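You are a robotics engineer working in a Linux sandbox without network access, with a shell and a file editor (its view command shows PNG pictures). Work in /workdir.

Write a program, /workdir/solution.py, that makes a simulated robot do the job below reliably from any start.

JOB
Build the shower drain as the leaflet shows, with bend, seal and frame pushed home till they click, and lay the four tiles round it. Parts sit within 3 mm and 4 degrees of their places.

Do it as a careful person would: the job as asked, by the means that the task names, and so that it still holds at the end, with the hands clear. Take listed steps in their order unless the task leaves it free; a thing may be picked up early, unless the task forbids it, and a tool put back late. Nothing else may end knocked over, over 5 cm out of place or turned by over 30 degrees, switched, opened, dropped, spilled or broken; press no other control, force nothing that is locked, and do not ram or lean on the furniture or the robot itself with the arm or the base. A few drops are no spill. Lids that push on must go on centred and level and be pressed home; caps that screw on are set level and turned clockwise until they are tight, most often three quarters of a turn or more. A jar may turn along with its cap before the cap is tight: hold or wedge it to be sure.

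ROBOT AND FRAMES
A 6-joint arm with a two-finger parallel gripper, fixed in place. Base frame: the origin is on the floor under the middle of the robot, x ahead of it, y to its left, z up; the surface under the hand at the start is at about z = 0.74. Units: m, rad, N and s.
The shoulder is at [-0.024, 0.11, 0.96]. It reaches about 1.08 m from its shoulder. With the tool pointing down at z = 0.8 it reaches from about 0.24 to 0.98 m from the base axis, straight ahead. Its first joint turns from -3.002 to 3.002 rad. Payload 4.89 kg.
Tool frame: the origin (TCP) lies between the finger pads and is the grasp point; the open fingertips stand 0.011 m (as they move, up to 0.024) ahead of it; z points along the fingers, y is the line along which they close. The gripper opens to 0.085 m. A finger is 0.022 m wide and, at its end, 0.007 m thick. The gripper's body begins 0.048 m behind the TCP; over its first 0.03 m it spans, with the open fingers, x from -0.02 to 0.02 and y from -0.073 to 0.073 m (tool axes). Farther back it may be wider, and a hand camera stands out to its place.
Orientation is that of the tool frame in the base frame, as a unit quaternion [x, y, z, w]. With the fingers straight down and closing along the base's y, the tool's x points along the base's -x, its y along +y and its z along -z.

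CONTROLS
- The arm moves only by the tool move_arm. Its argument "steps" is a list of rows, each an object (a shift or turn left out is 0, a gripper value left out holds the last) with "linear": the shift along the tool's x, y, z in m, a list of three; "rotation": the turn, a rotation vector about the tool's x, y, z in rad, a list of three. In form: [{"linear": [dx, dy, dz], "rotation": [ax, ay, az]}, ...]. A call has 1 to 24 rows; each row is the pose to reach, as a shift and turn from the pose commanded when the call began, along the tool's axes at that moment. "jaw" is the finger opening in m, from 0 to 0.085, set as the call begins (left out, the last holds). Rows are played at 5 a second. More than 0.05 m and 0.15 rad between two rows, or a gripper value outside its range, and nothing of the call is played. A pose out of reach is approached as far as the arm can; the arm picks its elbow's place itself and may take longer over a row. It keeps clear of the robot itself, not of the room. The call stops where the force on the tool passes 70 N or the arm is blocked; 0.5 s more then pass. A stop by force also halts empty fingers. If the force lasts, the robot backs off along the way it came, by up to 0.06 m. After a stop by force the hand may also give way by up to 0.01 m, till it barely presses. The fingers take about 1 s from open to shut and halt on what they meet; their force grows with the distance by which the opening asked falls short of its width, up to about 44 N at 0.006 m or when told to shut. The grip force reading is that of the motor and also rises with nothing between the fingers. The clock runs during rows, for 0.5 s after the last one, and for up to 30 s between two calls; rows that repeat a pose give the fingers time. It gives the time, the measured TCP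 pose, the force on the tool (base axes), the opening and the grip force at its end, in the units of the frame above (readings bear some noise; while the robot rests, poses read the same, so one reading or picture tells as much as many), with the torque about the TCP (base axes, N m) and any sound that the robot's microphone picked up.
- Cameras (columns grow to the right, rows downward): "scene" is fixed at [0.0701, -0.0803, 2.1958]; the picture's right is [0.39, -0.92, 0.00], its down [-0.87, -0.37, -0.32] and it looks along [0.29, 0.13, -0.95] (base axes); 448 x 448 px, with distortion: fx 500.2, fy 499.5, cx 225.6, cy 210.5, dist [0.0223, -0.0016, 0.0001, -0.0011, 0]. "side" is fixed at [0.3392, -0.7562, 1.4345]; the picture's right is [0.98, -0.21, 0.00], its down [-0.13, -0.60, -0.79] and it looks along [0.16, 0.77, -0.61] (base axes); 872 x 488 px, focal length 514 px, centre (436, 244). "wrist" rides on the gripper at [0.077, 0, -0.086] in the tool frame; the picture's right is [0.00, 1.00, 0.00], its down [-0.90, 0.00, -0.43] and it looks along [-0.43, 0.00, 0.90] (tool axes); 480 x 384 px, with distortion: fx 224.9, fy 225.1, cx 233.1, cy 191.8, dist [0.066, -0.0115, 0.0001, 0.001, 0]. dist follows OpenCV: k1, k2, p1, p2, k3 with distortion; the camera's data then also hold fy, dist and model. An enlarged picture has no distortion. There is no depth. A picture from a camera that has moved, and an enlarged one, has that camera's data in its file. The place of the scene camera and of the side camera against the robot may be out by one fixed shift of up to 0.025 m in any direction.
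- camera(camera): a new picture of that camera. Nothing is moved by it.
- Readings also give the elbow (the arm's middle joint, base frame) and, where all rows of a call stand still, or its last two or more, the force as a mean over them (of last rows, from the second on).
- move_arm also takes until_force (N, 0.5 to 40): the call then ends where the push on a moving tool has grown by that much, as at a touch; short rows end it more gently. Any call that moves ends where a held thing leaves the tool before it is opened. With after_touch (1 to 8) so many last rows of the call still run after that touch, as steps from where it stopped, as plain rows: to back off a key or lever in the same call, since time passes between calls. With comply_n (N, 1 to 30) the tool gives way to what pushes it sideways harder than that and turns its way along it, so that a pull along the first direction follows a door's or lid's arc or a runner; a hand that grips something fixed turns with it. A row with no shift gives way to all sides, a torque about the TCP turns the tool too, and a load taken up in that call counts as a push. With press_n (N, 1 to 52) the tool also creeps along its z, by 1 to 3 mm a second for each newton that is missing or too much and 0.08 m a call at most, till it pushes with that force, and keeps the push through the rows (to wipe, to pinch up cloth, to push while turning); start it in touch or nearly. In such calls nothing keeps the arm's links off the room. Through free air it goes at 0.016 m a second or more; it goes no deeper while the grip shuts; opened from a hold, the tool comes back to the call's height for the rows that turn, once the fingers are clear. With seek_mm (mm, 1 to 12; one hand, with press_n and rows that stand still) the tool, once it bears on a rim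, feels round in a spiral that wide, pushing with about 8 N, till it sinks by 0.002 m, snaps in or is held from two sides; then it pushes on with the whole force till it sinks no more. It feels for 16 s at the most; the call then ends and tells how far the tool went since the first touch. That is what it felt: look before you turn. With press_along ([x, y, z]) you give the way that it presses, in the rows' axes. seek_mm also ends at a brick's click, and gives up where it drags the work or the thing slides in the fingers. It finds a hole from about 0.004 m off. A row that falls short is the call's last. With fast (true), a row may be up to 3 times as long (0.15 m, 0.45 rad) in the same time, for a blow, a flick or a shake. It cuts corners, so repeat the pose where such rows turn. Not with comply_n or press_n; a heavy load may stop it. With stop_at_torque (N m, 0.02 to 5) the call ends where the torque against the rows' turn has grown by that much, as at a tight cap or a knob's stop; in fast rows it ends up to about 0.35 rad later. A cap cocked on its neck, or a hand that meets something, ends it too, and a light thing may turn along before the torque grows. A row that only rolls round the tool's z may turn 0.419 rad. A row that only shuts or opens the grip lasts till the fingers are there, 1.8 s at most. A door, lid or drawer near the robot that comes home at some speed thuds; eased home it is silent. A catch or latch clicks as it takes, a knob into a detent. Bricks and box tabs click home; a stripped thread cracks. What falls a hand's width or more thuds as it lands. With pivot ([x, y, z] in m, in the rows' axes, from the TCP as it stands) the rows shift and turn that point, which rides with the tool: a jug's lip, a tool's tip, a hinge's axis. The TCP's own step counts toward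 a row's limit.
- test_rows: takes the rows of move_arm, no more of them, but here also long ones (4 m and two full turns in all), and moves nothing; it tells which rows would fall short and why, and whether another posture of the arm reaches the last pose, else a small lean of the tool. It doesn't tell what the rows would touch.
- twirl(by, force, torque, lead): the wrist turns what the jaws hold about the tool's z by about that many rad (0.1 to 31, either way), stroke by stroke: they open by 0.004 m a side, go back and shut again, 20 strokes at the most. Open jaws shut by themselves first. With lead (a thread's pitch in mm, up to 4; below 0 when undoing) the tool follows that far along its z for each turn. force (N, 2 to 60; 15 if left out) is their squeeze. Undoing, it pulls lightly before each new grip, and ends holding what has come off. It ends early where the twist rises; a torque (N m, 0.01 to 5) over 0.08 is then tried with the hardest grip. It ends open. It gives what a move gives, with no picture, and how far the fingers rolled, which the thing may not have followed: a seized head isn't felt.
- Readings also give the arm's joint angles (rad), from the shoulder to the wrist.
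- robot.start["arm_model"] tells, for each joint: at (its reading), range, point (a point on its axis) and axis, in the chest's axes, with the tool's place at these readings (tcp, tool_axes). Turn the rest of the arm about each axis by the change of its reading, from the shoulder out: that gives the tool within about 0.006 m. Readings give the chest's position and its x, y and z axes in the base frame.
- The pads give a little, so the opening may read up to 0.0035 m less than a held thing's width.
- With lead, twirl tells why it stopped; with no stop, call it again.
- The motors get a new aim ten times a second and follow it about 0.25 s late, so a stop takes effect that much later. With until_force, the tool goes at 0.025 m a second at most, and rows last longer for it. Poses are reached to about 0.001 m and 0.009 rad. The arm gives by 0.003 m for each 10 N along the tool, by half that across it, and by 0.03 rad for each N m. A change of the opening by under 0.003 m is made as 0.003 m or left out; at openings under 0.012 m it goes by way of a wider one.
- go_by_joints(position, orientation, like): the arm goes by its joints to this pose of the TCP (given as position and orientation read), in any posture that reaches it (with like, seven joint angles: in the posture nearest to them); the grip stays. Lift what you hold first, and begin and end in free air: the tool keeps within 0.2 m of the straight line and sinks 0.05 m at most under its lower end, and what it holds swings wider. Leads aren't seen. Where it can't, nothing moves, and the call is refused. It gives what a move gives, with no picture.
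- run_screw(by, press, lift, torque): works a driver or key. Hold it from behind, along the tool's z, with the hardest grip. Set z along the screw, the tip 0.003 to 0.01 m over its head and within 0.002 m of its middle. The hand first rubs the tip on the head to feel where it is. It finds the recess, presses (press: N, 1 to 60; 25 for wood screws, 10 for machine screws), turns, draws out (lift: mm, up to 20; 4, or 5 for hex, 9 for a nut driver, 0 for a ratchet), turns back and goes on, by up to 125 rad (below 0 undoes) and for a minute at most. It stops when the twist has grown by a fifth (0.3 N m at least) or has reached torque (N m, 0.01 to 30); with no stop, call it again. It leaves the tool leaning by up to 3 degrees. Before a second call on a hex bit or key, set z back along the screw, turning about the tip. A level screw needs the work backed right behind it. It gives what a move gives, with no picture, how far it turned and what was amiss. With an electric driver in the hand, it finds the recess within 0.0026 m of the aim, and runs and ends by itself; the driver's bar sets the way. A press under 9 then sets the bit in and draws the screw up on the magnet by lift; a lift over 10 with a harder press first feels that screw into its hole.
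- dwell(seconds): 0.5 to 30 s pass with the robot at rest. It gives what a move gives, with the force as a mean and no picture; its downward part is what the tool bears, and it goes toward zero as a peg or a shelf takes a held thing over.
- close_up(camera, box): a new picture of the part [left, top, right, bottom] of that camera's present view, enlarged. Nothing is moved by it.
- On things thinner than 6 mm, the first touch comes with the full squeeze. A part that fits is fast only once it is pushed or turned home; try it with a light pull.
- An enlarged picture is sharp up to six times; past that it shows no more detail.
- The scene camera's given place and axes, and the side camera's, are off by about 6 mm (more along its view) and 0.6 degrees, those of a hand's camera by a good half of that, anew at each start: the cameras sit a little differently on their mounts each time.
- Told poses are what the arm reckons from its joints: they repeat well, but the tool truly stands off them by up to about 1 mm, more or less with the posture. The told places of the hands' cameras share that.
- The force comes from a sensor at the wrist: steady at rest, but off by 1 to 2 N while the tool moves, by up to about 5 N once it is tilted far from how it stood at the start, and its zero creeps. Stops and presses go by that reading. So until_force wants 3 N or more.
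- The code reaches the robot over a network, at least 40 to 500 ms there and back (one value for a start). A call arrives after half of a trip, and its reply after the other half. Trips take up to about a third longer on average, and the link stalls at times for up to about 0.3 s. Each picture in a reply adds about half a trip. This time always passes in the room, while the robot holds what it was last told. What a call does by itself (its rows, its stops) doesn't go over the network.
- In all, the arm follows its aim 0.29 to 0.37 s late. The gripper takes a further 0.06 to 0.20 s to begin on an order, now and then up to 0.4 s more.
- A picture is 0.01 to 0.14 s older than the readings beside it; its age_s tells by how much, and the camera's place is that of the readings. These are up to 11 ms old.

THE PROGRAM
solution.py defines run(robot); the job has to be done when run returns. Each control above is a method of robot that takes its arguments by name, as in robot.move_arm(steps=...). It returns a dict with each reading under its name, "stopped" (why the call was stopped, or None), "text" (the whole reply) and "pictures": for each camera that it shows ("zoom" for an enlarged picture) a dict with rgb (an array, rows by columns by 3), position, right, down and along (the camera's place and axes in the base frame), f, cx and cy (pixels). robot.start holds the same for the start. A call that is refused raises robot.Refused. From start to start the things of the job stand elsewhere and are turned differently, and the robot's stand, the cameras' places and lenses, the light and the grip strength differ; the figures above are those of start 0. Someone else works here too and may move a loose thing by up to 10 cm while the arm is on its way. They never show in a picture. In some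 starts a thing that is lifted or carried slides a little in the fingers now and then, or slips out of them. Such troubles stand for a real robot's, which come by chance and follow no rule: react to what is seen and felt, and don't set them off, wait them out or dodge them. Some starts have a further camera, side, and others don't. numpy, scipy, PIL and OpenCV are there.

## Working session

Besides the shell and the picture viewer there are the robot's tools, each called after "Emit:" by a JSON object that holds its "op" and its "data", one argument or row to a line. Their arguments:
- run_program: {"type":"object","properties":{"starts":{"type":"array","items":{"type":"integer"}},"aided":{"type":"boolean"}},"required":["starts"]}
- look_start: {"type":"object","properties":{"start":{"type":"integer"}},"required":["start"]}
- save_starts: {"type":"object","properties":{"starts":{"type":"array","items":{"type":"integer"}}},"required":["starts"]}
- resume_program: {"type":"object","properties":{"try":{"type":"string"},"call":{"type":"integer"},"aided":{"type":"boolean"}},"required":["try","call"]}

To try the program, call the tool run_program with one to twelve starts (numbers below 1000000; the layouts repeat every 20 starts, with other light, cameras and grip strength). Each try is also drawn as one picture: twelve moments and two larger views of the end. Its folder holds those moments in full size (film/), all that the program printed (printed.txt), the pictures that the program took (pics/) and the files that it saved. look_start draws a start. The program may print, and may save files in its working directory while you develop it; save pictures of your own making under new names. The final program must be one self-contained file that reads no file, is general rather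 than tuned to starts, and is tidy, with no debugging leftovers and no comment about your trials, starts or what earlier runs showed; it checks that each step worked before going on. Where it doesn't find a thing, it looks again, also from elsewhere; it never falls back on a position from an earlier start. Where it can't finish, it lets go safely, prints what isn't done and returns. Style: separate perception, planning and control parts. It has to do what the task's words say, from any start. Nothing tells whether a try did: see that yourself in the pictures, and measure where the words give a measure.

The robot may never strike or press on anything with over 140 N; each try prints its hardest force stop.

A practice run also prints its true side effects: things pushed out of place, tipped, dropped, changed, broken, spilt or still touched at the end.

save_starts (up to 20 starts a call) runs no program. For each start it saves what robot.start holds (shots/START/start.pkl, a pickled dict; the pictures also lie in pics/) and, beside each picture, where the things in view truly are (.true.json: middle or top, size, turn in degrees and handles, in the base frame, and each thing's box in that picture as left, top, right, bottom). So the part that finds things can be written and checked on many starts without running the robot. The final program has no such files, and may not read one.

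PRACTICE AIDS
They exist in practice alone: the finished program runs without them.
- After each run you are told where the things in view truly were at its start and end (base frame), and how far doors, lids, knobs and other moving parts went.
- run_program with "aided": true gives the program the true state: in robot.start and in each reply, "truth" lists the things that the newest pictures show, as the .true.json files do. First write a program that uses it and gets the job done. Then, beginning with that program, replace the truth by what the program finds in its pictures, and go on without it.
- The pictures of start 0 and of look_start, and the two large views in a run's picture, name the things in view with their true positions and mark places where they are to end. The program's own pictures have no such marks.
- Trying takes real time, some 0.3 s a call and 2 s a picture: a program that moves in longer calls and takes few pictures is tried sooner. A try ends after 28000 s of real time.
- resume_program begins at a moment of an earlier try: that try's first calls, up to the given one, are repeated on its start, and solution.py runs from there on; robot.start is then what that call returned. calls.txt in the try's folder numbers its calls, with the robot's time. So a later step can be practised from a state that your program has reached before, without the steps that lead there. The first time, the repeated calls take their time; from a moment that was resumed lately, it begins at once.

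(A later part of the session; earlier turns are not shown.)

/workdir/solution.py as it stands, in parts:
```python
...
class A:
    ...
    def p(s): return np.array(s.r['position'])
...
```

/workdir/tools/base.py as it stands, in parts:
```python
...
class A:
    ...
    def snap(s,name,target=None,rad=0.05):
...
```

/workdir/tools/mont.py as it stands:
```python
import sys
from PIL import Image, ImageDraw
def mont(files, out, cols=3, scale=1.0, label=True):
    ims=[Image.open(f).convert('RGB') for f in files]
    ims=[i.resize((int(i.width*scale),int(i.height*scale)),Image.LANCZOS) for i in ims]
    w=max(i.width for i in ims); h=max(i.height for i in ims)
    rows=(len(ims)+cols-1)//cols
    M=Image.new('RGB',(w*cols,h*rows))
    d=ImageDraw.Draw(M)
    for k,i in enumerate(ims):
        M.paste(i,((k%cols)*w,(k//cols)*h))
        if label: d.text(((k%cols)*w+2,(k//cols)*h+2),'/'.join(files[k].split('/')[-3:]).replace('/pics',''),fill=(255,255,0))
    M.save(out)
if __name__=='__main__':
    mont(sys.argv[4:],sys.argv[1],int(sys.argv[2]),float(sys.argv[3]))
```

```bash
cd /workdir && R=$(ls -d runs/* | tail -1); grep -v -E '^(down|up|risen)' $R/printed.txt | sed -e "s/'stopped.*tool got\"/STOP/" | cut -c1-150 | head -48;  python3 -c "
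import numpy as np
D=np.load('$R/D.npy'); np.set_printoptions(precision=1,suppress=True,linewidth=200)
for k in range(5): print(D[14*k:14*k+14].T[[[0,3,4,5],[1,3,4,5],[2,3,4,5],[8,9,10,11],[7,9,10,11]][k]])
"
```

```text
66.5 [0.3 0.  0.5] [0.0, 1.0, 0.001, 0.0]
67.3 [ 0.  -0.2 -0.1] [0.0, 1.0, 0.0, 0.0]
68.2 [-0.3 -0.5 -0.3] [0.0, 1.0, 0.0, 0.0]
69.1 [-0.1  0.2  0.3] [-0.005, 1.0, 0.0, 0.0]
grip 75.1 [0.659, -0.1992, 0.7688] [ 0.   0.3 -0.4] [-0.1, -0.1, 0.2] 0.0092 44.0 {'mean force': [-0.14, -0.16, 0.24]}
    lip seal [0.629, 0.028, 0.834] [0.08, 0.08, 0.012] -94.0 3 [0.825, 0.842]
touch 86.5 [0.6294, -0.0079, 0.8477] [ 0.  -0.4  1. ] [0.3, -0.9, 1.4] 0.0088 43.9 {}
    lip seal [0.629, 0.028, 0.823] [0.08, 0.08, 0.012] -94.0 3 [0.814, 0.832]
    lip seal [0.63, 0.027, 0.817] [0.08, 0.08, 0.012] -95.0 0 [0.811, 0.823]
touch 95.2 [0.6297, 0.0278, 0.8408] [-0.  -0.   0.2] [-0.2, -0.2, 0.6] 0.064 0.1 {STOP, 'stopped in row 12': "the force on 
press 97.6 [0.6294, 0.0268, 0.8387] [-1.7  0.  13.4] [-11.4, 0.0, 44.6] 0.0668 17.8 {'mean force': [-9.5, 0.21, 36.27], 'heard': 'snap'}
    lip seal [0.63, 0.027, 0.816] [0.08, 0.08, 0.012] -95.0 0 [0.81, 0.822]
grip 106.6 [0.3436, -0.1315, 0.7862] [ 0.7  0.3 -0.7] [0.2, 0.2, 0.4] 0.0236 44.4 {'mean force': [-0.08, 0.21, 0.46]}
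    drain frame [0.629, 0.028, 0.848] [0.105, 0.105, 0.04] -89.0 0 [0.827, 0.868]
touch 114.6 [0.63, 0.0657, 0.8645] [-0.  -0.1 -0.4] [-0.2, -0.6, -1.3] 0.0236 43.5 {STOP, 'stopped in row 6': "the force on th
    drain frame [0.63, 0.027, 0.838] [0.105, 0.105, 0.04] -89.0 0 [0.818, 0.859]
    drain frame [0.631, 0.025, 0.832] [0.105, 0.105, 0.04] -89.0 13 [0.798, 0.865]
touch 121.6 [0.6292, 0.0284, 0.8789] [ 0.  -0.   0.4] [0.2, -0.2, 1.2] 0.064 0.1 {STOP, 'stopped in row 6': "the force on th
press 124.9 [0.6329, 0.0324, 0.8664] [ 0.4  1.8 13.4] [2.6, 11.7, 44.8] 0.0696 20.2 {'mean force': [0.4, 7.91, 34.3]}
    drain frame [0.63, 0.027, 0.813] [0.105, 0.105, 0.04] -92.0 0 [0.793, 0.833]
grip 134.9 [0.6508, -0.2935, 0.8118] [ 0.8 -0.5 -0.4] [-0.1, -0.1, -0.1] 0.01 43.6 {'mean force': [0.01, 0.04, 0.06]}
touch 144.8 [0.631, 0.0277, 0.8334] [-0.1  0.   0.1] [-0.4, 0.1, 0.4] 0.01 44.2 {STOP, 'stopped in row 24': "the force on 
    trap cup [0.63, 0.028, 0.794] [0.055, 0.055, 0.065] 41.0 0 [0.761, 0.826]
grip 159.8 [0.6364, -0.391, 0.7972] [0.4 0.  0.2] [-0.4, 0.0, 0.3] 0.054 42.9 {'mean force': [-0.45, -0.01, 0.15]}
    dip tube [0.644, -0.374, 0.762] [0.055, 0.055, 0.042] 86.0 73 [0.727, 0.797]
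touch 168.6 [0.6285, 0.0282, 0.85] [-0.1 -0.   0.2] [-0.4, -0.1, 0.6] 0.0 35.1 {STOP, 'stopped in row 15': "the force on 
    dip tube [0.644, -0.374, 0.762] [0.055, 0.055, 0.042] 86.0 73 [0.727, 0.797]
let go 170.8 [0.6285, 0.0283, 0.8499] [-0.1  0.1  0.1] [-0.4, -0.2, -0.2] 0.0616 0.2 {'mean force': [-0.37, -0.1, 0.04]}
    dip tube [0.644, -0.374, 0.762] [0.055, 0.055, 0.042] 86.0 73 [0.727, 0.797]
grip 180.4 [0.5682, -0.1496, 0.7677] [ 0.2  0.4 -1.4] [0.0, -0.3, 0.4] 0.0188 44.0 {'mean force': [-0.2, -0.12, 0.21]}
    hair sieve [0.629, 0.028, 0.858] [0.054, 0.054, 0.012] -88.0 0 [0.852, 0.864]
touch 188.3 [0.63, 0.028, 0.8341] [-0.  -0.   0.3] [-0.3, -0.1, 1.0] 0.0188 43.7 {STOP, 'stopped in row 14': "the force on 
    hair sieve [0.63, 0.028, 0.812] [0.054, 0.054, 0.012] -88.0 0 [0.806, 0.818]
let go 189.7 [0.6291, 0.0275, 0.8338] [-0.9 -0.5  0. ] [-0.3, 0.0, -0.1] 0.0236 0.1 {'mean force': [-0.25, -0.02, 0.22]}
    hair sieve [0.629, 0.028, 0.812] [0.054, 0.054, 0.012] -89.0 0 [0.806, 0.818]
grip 198.8 [0.4195, -0.327, 0.78] [ 1.5  0.  -2.2] [-0.3, 0.1, 0.1] 0.012 43.7 {'mean force': [-0.37, 0.17, 0.26]}
    drain grate [0.63, 0.029, 0.86] [0.094, 0.094, 0.005] -89.0 0 [0.858, 0.863]
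touch 206.4 [0.6307, 0.0285, 0.8551] [ 0.  -0.  -0.6] [0.2, -0.1, -1.9] 0.012 43.9 {STOP, 'stopped in row 8': "the force on th
    drain grate [0.629, 0.029, 0.836] [0.094, 0.094, 0.005] -89.0 0 [0.833, 0.838]
seek 217.8 [0.6303, 0.0321, 0.853] [ 0.2  0.  -0.6] [1.5, 0.2, -2.0] 0.012 43.9 {'stopped': 'stopped in row 3: it sank and bears again, or is held fro
42, -2.793]
the tool went since the first touch: [-0.0008, 0.0034, -0.0022]
chest position: [0.0001, 0.0001, 0.9598]
chest axes: [[1.0, 0.0, -0.0001], [0.0, 1.0, 0.0], [0.0001, 0.0, 1.0]]
stopped in row 3: it sank and bears again, or is held from two sides; the commanded pose is now the measured one
    drain grate [0.629, 0.032, 0.834] [0.094, 0.094, 0.005] -90.0 3 [0.828, 0.839]
let go 219.4 [0.6294, 0.0317, 0.8527] [-0.7 -0.4 -0.9] [-0.3, -0.1, 0.1] 0.0224 0.1 {'mean force': [0.25, -0.03, -0.36]}
    drain grate [0.629, 0.032, 0.833] [0.094, 0.094, 0.005] -90.0 3 [0.828, 0.839]
[[ 0.2  0.5  0.7  1.   1.2  1.5  1.7  2.   2.2  2.5  2.7  3.   3.2  3.5]
 [ 0.2  1.   1.   1.   1.   1.   1.   1.9  2.   2.2  2.2  2.3  3.1  3.1]
 [-0.3  0.4  0.4  0.4  0.4  0.4  0.4  0.6  0.6 -0.2 -0.2 -0.2  0.3  0.3]
 [-0.5 -0.5 -0.5 -0.5 -0.5 -0.5 -0.5 -0.7 -0.7 -0.4 -0.4 -0.4 -0.7 -0.7]]
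[[ 0.3  0.5  0.8  1.   1.3  1.5  1.8  2.   2.3  2.5  2.8  3.   3.3  3.5]
 [ 3.1  3.1  2.6  2.5  2.6  3.4  3.4  3.4  3.4  2.8  2.8  2.8  2.8  2.5]
 [ 0.3  0.3  1.   1.   1.   2.5  2.5  2.5  2.5  3.4  3.4  3.4  3.4  4.3]
 [-0.7 -0.7 -0.6 -0.6 -0.6 -0.6 -0.6 -0.6 -0.6 -0.5 -0.4 -0.5 -0.5 -0.6]]
[[ 0.2  0.5  0.7  1.   1.2  1.5  1.7  2.   2.2  2.5  2.7  3.   3.2  3.5]
 [ 2.5  2.4  2.4  2.4  2.4  2.4  2.4  2.1  2.1  2.1  2.1  2.1  2.3  2.3]
 [ 4.3  4.3  4.3  4.3  4.3  4.3  4.3  4.4  4.4  4.4  4.4  4.4  4.4  4.4]
 [-0.6 -0.1  0.6  0.6  0.6  0.6  0.6  1.6  1.6  1.6  1.6  1.6  2.6  2.6]]
[[ 2.  4.  6.  8. 10. 12. 14. 16. 18. 20. 22. 24. 26. 28.]
 [ 0.  0.  0.  0.  0.  0.  0.  0.  0.  0.  0.  0.  0.  0.]
 [ 0.  0.  0.  0.  0.  0.  0.  0.  0.  0.  0.  0.  0.  0.]
 [ 0.  0.  8.  8.  8.  8.  8. 18. 18. 18. 18. 26. 26. 26.]]
[[ 2.  4.  6.  8. 10. 12. 14. 16. 18. 20. 22. 24. 26. 28.]
 [ 0.  0.  0. -4. -4. -4. -4.  2.  2.  2.  2.  2. -2. -2.]
 [ 0.  0.  0.  6.  8.  8.  8. 20. 20. 20. 20. 20. 28. 28.]
 [26. 26. 26. 26. 26. 26. 26. 26. 26. 26. 26. 26. 26. 26.]]
```

```bash
cd /workdir
R=runs/008_start0; grep -A3 'grip 159' $R/printed.txt | cut -c1-400; ls $R/film
```

```text
grip 159.8 [0.6364, -0.391, 0.7972] [0.4 0.  0.2] [-0.4, 0.0, 0.3] 0.054 42.9 {'mean force': [-0.45, -0.01, 0.15]}
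up 161.7 [0.6361, -0.3908, 0.8959] [-0.1  0.  -0.1] [-0.4, 0.1, -0.2] 0.0 2.1 {'stopped': 'stopped in row 6: the held thing left the tool; the commanded pose is now the measured one', 'stopped in row 6': 'the held thing left the tool; the commanded pose is now the measured one'
    dip tube [0.644, -0.374, 0.762] [0.055, 0.055, 0.042] 86.0 73 [0.727, 0.797]
touch 168.6 [0.6285, 0.0282, 0.85] [-0.1 -0.   0.2] [-0.4, -0.1, 0.6] 0.0 35.1 {'stopped': "stopped in row 15: the force on the tool changed by as much as was asked; the commanded pose now lies on the row's line, as far along as the tool got", 'stopped in row 15': "the force on 
00_0s.png
01_16s.png
02_32s.png
03_48s.png
04_64s.png
05_82s.png
06_95s.png
07_112s.png
08_133s.png
09_162s.png
10_191s.png
11_222s.png
```

```bash
cd /workdir && mkdir -p src && cat > src/00_head.py <<'E'
"""Builds the shower drain of the leaflet and lays the four tiles round it.

The file has five parts: geometry (what the kit looks like), perception (where things are in the
hand camera's pictures), planning (where to grip and to go), control (moving the arm) and the
job itself. Lengths are in metres, angles in radians, and poses are 4 x 4 matrices.
"""
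from dataclasses import dataclass

import cv2
import numpy as np
from numpy.linalg import inv, norm
from scipy import ndimage
from scipy.optimize import least_squares
from scipy.spatial.transform import Rotation

# ======================================================================================
# Geometry
# ======================================================================================

X, Y, Z = np.eye(3)
QUARTER = np.pi / 2


def shift(x=0.0, y=0.0, z=0.0):
    pose = np.eye(4)
    pose[:3, 3] = x, y, z
    return pose


def turn(vector):
    pose = np.eye(4)
    pose[:3, :3] = cv2.Rodrigues(np.asarray(vector, float))[0]
    return pose


def spin(angle):
    return turn(Z * angle)


def place(pose, points):
    return np.asarray(points) @ pose[:3, :3].T + pose[:3, 3]


def rotation_vector(pose):
    return Rotation.from_matrix(pose[:3, :3]).as_rotvec()


def turned_about(point, vector):
    """The motion that turns by a rotation vector about a point."""
    return shift(*point) @ turn(vector) @ shift(*-np.asarray(point))


def heading(pose):
    return np.arctan2(pose[1, 0] - pose[0, 1], pose[0, 0] + pose[1, 1])


def tilt(pose):
    return np.arccos(np.clip(pose[2, 2], -1, 1))


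def wrap(angle, period=2 * np.pi):
    return (angle + period / 2) % period - period / 2


def unit(vectors):
    return vectors / np.maximum(norm(vectors, axis=-1, keepdims=True), 1e-12)


def apart(a, b):
    """The level distance between two poses."""
    return norm(a[:2, 3] - b[:2, 3])


def pointing_down(position, yaw, pitch=0.0):
    """A tool pose with the fingers down and the hand camera looking towards yaw."""
    return shift(*position) @ spin(yaw) @ turn(Y * (np.pi + pitch))


E
cat > tmp/collect.py <<'E'
import pickle
def bearing(p):
    d=p[:2]-[0.06,0]; return np.arctan2(d[1],d[0])-np.arcsin(min(1,0.134/norm(d)))
class Arm:
    def __init__(s,robot):
        s.robot=robot; r=robot.start
        s.aim=shift(*r['position'])@turn(Rotation.from_quat(r['orientation']).as_rotvec())
    def move(s,b):
        a=s.aim; ends=[]
        for e in (a,b):
            up=e@turn(-Y*np.pi); y=heading(up); ends.append(np.r_[e[:3,3],bearing(e[:3,3])+wrap(y-bearing(e[:3,3])),rotation_vector(up@spin(-y))])
        d=ends[1]-ends[0]; n=int(np.ceil(max(norm(d[:3])/0.045,(abs(d[3])+norm(d[4:]))/0.14,1)))
        P=[shift(*v[:3])@turn(v[4:])@pointing_down((0,0,0),v[3]) for v in np.linspace(*ends,n+1)[1:]]+[b]
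        for k in range(0,len(P),20):
            rows=[inv(s.aim)@p for p in P[k:k+20]]
            r=s.robot.move_arm(steps=[dict(linear=q[:3,3].tolist(),rotation=rotation_vector(q).tolist()) for q in rows]); s.aim=P[k:k+20][-1]
            if r['stopped']: print(r['stopped'])
def run(robot):
    a=Arm(robot); L=[]
    az=np.radians([-70,-47,-24,-1,22,45])
    if a.aim[1,3]>0: az=az[::-1]
    for t in az:
        a.move(pointing_down((0.62*np.cos(t),0.62*np.sin(t),1.12),t+QUARTER,0.2)@shift(-0.06))
        L.append(dict(robot.camera(camera='wrist')['pictures']['wrist']))
    pickle.dump(L,open('survey.pkl','wb'))
E
cat src/00_head.py tmp/collect.py > solution.py
```

```text
(no output)
```

Emit:
{"op": "run_program", "data": {
  "starts": [1,3,4,7,8,12,16,17],
  "aided": true
}}

```text
start 1: the program ran to its end; ended at 18 s after 12 calls; force stops 0; side effects: none; picture: runs/009_start1/film.png
truly, at the start (base frame, m): trap cup middle [0.705, -0.243, 0.772], turned 29.0 degrees; dip tube middle [0.557, -0.344, 0.761], turned -128.0 degrees; hair sieve middle [0.698, -0.365, 0.746], turned 167.0 degrees; drain grate middle [0.407, -0.404, 0.76], turned -89.0 degrees; blue floor tile middle [0.487, 0.419, 0.745], turned 8.0 degrees; white floor tile middle [0.417, 0.047, 0.745], turned 64.0 degrees; blue floor tile middle [0.451, 0.258, 0.745], turned 68.0 degrees; white floor tile middle [0.632, 0.284, 0.745], turned 93.0 degrees; waste bend middle [0.571, 0.576, 0.765], turned 17.0 degrees; lip seal middle [0.36, -0.108, 0.746], turned 76.0 degrees; drain frame middle [0.548, -0.202, 0.76], turned -106.0 degrees; shower drain leaflet middle [0.888, -0.019, 0.873], turned -91.0 degrees
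truly, at the end (base frame, m): trap cup middle [0.705, -0.243, 0.772], turned 29.0 degrees; dip tube middle [0.557, -0.344, 0.761], turned -128.0 degrees; hair sieve middle [0.698, -0.365, 0.746], turned 167.0 degrees; drain grate middle [0.407, -0.404, 0.76], turned -89.0 degrees; blue floor tile middle [0.487, 0.419, 0.745], turned 8.0 degrees; white floor tile middle [0.417, 0.047, 0.745], turned 64.0 degrees; blue floor tile middle [0.451, 0.258, 0.745], turned 68.0 degrees; white floor tile middle [0.632, 0.284, 0.745], turned 93.0 degrees; waste bend middle [0.571, 0.576, 0.765], turned 17.0 degrees; lip seal middle [0.36, -0.108, 0.746], turned 76.0 degrees; drain frame middle [0.548, -0.202, 0.76], turned -106.0 degrees; rose cover middle [0.468, -0.545, 0.745], turned -90.0 degrees; grate rest middle [0.407, -0.404, 0.749], turned -89.0 degrees

start 3: the program ran to its end; ended at 14 s after 12 calls; force stops 0; side effects: none; picture: runs/009_start3/film.png
truly, at the start (base frame, m): trap cup middle [0.505, -0.748, 0.772], turned -84.0 degrees; dip tube middle [0.522, -0.624, 0.761], turned -32.0 degrees; hair sieve middle [0.473, -0.562, 0.746], turned 129.0 degrees; drain grate middle [0.183, -0.66, 0.76], turned -110.0 degrees; blue floor tile middle [0.896, -0.129, 0.745], turned -53.0 degrees; white floor tile middle [0.623, -0.167, 0.745], turned 139.0 degrees; blue floor tile middle [0.46, -0.26, 0.745], turned -146.0 degrees; white floor tile middle [0.767, -0.299, 0.745], turned -67.0 degrees; waste bend middle [0.931, -0.013, 0.765], turned 0.0 degrees; lip seal middle [0.383, -0.447, 0.746], turned -4.0 degrees; drain frame middle [0.232, -0.392, 0.76], turned 105.0 degrees; grate rest middle [0.183, -0.66, 0.749],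 turned -110.0 degrees
truly, at the end (base frame, m): trap cup middle [0.505, -0.748, 0.772], turned -84.0 degrees; dip tube middle [0.522, -0.624, 0.761], turned -32.0 degrees; hair sieve middle [0.473, -0.562, 0.746], turned 129.0 degrees; drain grate middle [0.183, -0.66, 0.76], turned -110.0 degrees; blue floor tile middle [0.896, -0.129, 0.745], turned -53.0 degrees; white floor tile middle [0.623, -0.167, 0.745], turned 139.0 degrees; blue floor tile middle [0.46, -0.26, 0.745], turned -146.0 degrees; white floor tile middle [0.767, -0.299, 0.745], turned -67.0 degrees; waste bend middle [0.931, -0.013, 0.765], turned 0.0 degrees; lip seal middle [0.383, -0.447, 0.746], turned -4.0 degrees; drain frame middle [0.232, -0.392, 0.76], turned 105.0 degrees

start 4: the program ran to its end; ended at 17 s after 12 calls; force stops 0; side effects: none; picture: runs/009_start4/film.png
truly, at the start (base frame, m): trap cup middle [0.751, -0.355, 0.772], turned 162.0 degrees; dip tube middle [0.627, -0.449, 0.761], turned -101.0 degrees; hair sieve middle [0.424, 0.049, 0.746], turned -110.0 degrees; drain grate middle [0.396, -0.345, 0.76], turned -96.0 degrees; blue floor tile middle [0.318, 0.34, 0.745], turned -120.0 degrees; white floor tile middle [0.528, 0.291, 0.745], turned 0.0 degrees; blue floor tile middle [0.548, 0.204, 0.745], turned 0.0 degrees; white floor tile middle [0.538, 0.365, 0.745], turned 177.0 degrees; waste bend middle [0.473, 0.572, 0.765], turned 67.0 degrees; lip seal middle [0.361, -0.114, 0.746], turned 69.0 degrees; drain frame middle [0.598, -0.214, 0.76], turned 28.0 degrees
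truly, at the end (base frame, m): trap cup middle [0.751, -0.355, 0.772], turned 162.0 degrees; dip tube middle [0.627, -0.449, 0.761], turned -101.0 degrees; hair sieve middle [0.424, 0.049, 0.746], turned -110.0 degrees; drain grate middle [0.396, -0.345, 0.76], turned -96.0 degrees; blue floor tile middle [0.318, 0.34, 0.745], turned -120.0 degrees; white floor tile middle [0.528, 0.291, 0.745], turned 0.0 degrees; blue floor tile middle [0.548, 0.204, 0.745], turned 0.0 degrees; white floor tile middle [0.538, 0.365, 0.745], turned 177.0 degrees; waste bend middle [0.473, 0.572, 0.765], turned 67.0 degrees; lip seal middle [0.361, -0.114, 0.746], turned 69.0 degrees; drain frame middle [0.598, -0.214, 0.76], turned 28.0 degrees; rose cover middle [0.468, -0.545, 0.745], turned -90.0 degrees; grate rest middle [0.396, -0.345, 0.749], turned -96.0 degrees

start 7: the program ran to its end; ended at 18 s after 12 calls; force stops 0; side effects: none; picture: runs/009_start7/film.png
truly, at the start (base frame, m): trap cup middle [0.777, -0.375, 0.772], turned -71.0 degrees; dip tube middle [0.84, -0.106, 0.761], turned -142.0 degrees; hair sieve middle [0.728, -0.205, 0.746], turned 49.0 degrees; drain grate middle [0.577, -0.376, 0.76], turned -114.0 degrees; blue floor tile middle [0.512, 0.598, 0.745], turned -82.0 degrees; white floor tile middle [0.546, 0.175, 0.745], turned -133.0 degrees; blue floor tile middle [0.855, 0.496, 0.745], turned -177.0 degrees; white floor tile middle [0.624, 0.431, 0.745], turned 3.0 degrees; waste bend middle [0.63, 0.599, 0.765], turned 56.0 degrees; lip seal middle [0.577, -0.05, 0.746], turned 171.0 degrees; drain frame middle [0.572, -0.199, 0.76], turned -109.0 degrees
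truly, at the end (base frame, m): trap cup middle [0.777, -0.375, 0.772], turned -71.0 degrees; dip tube middle [0.84, -0.106, 0.761], turned -142.0 degrees; hair sieve middle [0.728, -0.205, 0.746], turned 49.0 degrees; drain grate middle [0.577, -0.376, 0.76], turned -114.0 degrees; blue floor tile middle [0.512, 0.598, 0.745], turned -82.0 degrees; white floor tile middle [0.546, 0.175, 0.745], turned -133.0 degrees; blue floor tile middle [0.855, 0.496, 0.745], turned -177.0 degrees; white floor tile middle [0.624, 0.431, 0.745], turned 3.0 degrees; waste bend middle [0.63, 0.599, 0.765], turned 56.0 degrees; lip seal middle [0.577, -0.05, 0.746], turned 171.0 degrees; drain frame middle [0.572, -0.199, 0.76], turned -109.0 degrees

start 8: the program ran to its end; ended at 17 s after 12 calls; force stops 0; side effects: none; picture: runs/009_start8/film.png
truly, at the start (base frame, m): trap cup middle [0.745, -0.078, 0.772], turned -51.0 degrees; dip tube middle [0.652, -0.303, 0.761], turned 171.0 degrees; hair sieve middle [0.476, 0.153, 0.746], turned 48.0 degrees; drain grate middle [0.514, -0.325, 0.76], turned -63.0 degrees; blue floor tile middle [0.578, 0.536, 0.745], turned -4.0 degrees; white floor tile middle [0.635, 0.4, 0.745], turned 5.0 degrees; blue floor tile middle [0.495, 0.305, 0.745], turned -165.0 degrees; white floor tile middle [0.33, 0.432, 0.745], turned -127.0 degrees; waste bend middle [0.584, 0.645, 0.765], turned 83.0 degrees; lip seal middle [0.446, 0.029, 0.746], turned -157.0 degrees; drain frame middle [0.411, -0.134, 0.76], turned -107.0 degrees; grate rest middle [0.514, -0.325, 0.749], turned -63.0 degrees; shower drain leaflet middle [0.961, 0.133, 0.873], turned -91.0 degrees
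truly, at the end (base frame, m): trap cup middle [0.745, -0.078, 0.772], turned -51.0 degrees; dip tube middle [0.652, -0.303, 0.761], turned 171.0 degrees; hair sieve middle [0.476, 0.153, 0.746], turned 48.0 degrees; drain grate middle [0.514, -0.325, 0.76], turned -63.0 degrees; blue floor tile middle [0.578, 0.536, 0.745], turned -4.0 degrees; white floor tile middle [0.635, 0.4, 0.745], turned 5.0 degrees; blue floor tile middle [0.495, 0.305, 0.745], turned -165.0 degrees; white floor tile middle [0.33, 0.432, 0.745], turned -127.0 degrees; waste bend middle [0.584, 0.645, 0.765], turned 83.0 degrees; lip seal middle [0.446, 0.029, 0.746], turned -157.0 degrees; drain frame middle [0.411, -0.134, 0.76], turned -107.0 degrees; keyhole plate middle [0.518, -0.64, 0.744], turned -90.0 degrees

start 12: the program ran to its end; ended at 16 s after 12 calls; force stops 0; side effects: none; picture: runs/009_start12/film.png
truly, at the start (base frame, m): trap cup middle [0.661, -0.324, 0.772], turned -6.0 degrees; dip tube middle [0.709, -0.42, 0.761], turned -46.0 degrees; hair sieve middle [0.641, -0.226, 0.746], turned -4.0 degrees; drain grate middle [0.555, -0.452, 0.76], turned -88.0 degrees; blue floor tile middle [0.745, 0.342, 0.745], turned 89.0 degrees; white floor tile middle [0.573, 0.293, 0.745], turned 28.0 degrees; blue floor tile middle [0.418, 0.125, 0.745], turned 176.0 degrees; white floor tile middle [0.594, 0.159, 0.745], turned -161.0 degrees; waste bend middle [0.642, 0.5, 0.765], turned 68.0 degrees; lip seal middle [0.42, -0.122, 0.746], turned -3.0 degrees; drain frame middle [0.535, -0.335, 0.76], turned -90.0 degrees; grate rest middle [0.555, -0.452, 0.749], turned -88.0 degrees; rose cover middle [0.518, -0.595, 0.745], turned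 -90.0 degrees
truly, at the end (base frame, m): trap cup middle [0.661, -0.324, 0.772], turned -6.0 degrees; dip tube middle [0.709, -0.42, 0.761], turned -46.0 degrees; hair sieve middle [0.641, -0.226, 0.746], turned -4.0 degrees; drain grate middle [0.555, -0.452, 0.76], turned -88.0 degrees; blue floor tile middle [0.745, 0.342, 0.745], turned 89.0 degrees; white floor tile middle [0.573, 0.293, 0.745], turned 28.0 degrees; blue floor tile middle [0.418, 0.125, 0.745], turned 176.0 degrees; white floor tile middle [0.594, 0.159, 0.745], turned -161.0 degrees; waste bend middle [0.642, 0.5, 0.765], turned 68.0 degrees; lip seal middle [0.42, -0.122, 0.746], turned -3.0 degrees; drain frame middle [0.535, -0.335, 0.76], turned -90.0 degrees

start 16: the program ran to its end; ended at 18 s after 12 calls; force stops 0; side effects: none; picture: runs/009_start16/film.png
truly, at the start (base frame, m): trap cup middle [0.818, -0.128, 0.772], turned -6.0 degrees; dip tube middle [0.664, -0.248, 0.761], turned -172.0 degrees; hair sieve middle [0.408, -0.267, 0.746], turned 61.0 degrees; drain grate middle [0.606, -0.379, 0.76], turned -111.0 degrees; blue floor tile middle [0.527, 0.494, 0.745], turned -2.0 degrees; white floor tile middle [0.621, 0.284, 0.745], turned 24.0 degrees; blue floor tile middle [0.502, 0.127, 0.745], turned -129.0 degrees; white floor tile middle [0.563, 0.399, 0.745], turned -177.0 degrees; waste bend middle [0.736, 0.549, 0.765], turned 40.0 degrees; lip seal middle [0.505, -0.078, 0.746], turned 52.0 degrees; drain frame middle [0.659, -0.129, 0.76], turned -91.0 degrees
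truly, at the end (base frame, m): trap cup middle [0.818, -0.128, 0.772], turned -6.0 degrees; dip tube middle [0.664, -0.248, 0.761], turned -172.0 degrees; hair sieve middle [0.408, -0.267, 0.746], turned 61.0 degrees; drain grate middle [0.606, -0.379, 0.76], turned -111.0 degrees; blue floor tile middle [0.527, 0.494, 0.745], turned -2.0 degrees; white floor tile middle [0.621, 0.284, 0.745], turned 24.0 degrees; blue floor tile middle [0.502, 0.127, 0.745], turned -129.0 degrees; white floor tile middle [0.563, 0.399, 0.745], turned -177.0 degrees; waste bend middle [0.736, 0.549, 0.765], turned 40.0 degrees; lip seal middle [0.505, -0.078, 0.746], turned 52.0 degrees; drain frame middle [0.659, -0.129, 0.76], turned -91.0 degrees

start 17: the program ran to its end; ended at 16 s after 12 calls; force stops 0; side effects: none; picture: runs/009_start17/film.png
truly, at the start (base frame, m): trap cup middle [0.626, -0.397, 0.772], turned 31.0 degrees; dip tube middle [0.708, -0.162, 0.761], turned -4.0 degrees; hair sieve middle [0.391, -0.267, 0.746], turned -118.0 degrees; drain grate middle [0.473, -0.441, 0.76], turned -66.0 degrees; blue floor tile middle [0.432, 0.457, 0.745], turned 180.0 degrees; white floor tile middle [0.512, 0.27, 0.745], turned 6.0 degrees; blue floor tile middle [0.336, 0.029, 0.745], turned -174.0 degrees; white floor tile middle [0.451, 0.371, 0.745], turned -2.0 degrees; waste bend middle [0.503, 0.572, 0.765], turned 35.0 degrees; lip seal middle [0.374, -0.063, 0.746], turned -2.0 degrees; drain frame middle [0.542, -0.275, 0.76], turned 175.0 degrees; grate rest middle [0.473, -0.441, 0.749], turned -66.0 degrees; rose cover middle [0.468, -0.545, 0.745], turned -90.0 degrees
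truly, at the end (base frame, m): trap cup middle [0.626, -0.397, 0.772], turned 31.0 degrees; dip tube middle [0.708, -0.162, 0.761], turned -4.0 degrees; hair sieve middle [0.391, -0.267, 0.746], turned -118.0 degrees; drain grate middle [0.473, -0.441, 0.76], turned -66.0 degrees; blue floor tile middle [0.432, 0.457, 0.745], turned 180.0 degrees; white floor tile middle [0.512, 0.27, 0.745], turned 6.0 degrees; blue floor tile middle [0.336, 0.029, 0.745], turned -174.0 degrees; white floor tile middle [0.451, 0.371, 0.745], turned -2.0 degrees; waste bend middle [0.503, 0.572, 0.765], turned 35.0 degrees; lip seal middle [0.374, -0.063, 0.746], turned -2.0 degrees; drain frame middle [0.542, -0.275, 0.76], turned 175.0 degrees
```

```bash
cd /workdir
python3 tools/mont.py tmp/a.png 6 0.6 runs/009_start7/pics/0*[1-9]_wrist.png runs/009_start17/pics/0*[1-9]_wrist.png; ls runs/009_start7/pics/*.png
```

```text
runs/009_start7/pics/000_scene.png
runs/009_start7/pics/000_side.png
runs/009_start7/pics/000_wrist.png
runs/009_start7/pics/002_wrist.png
runs/009_start7/pics/005_wrist.png
runs/009_start7/pics/008_wrist.png
runs/009_start7/pics/010_wrist.png
runs/009_start7/pics/013_wrist.png
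runs/009_start7/pics/015_wrist.png
```

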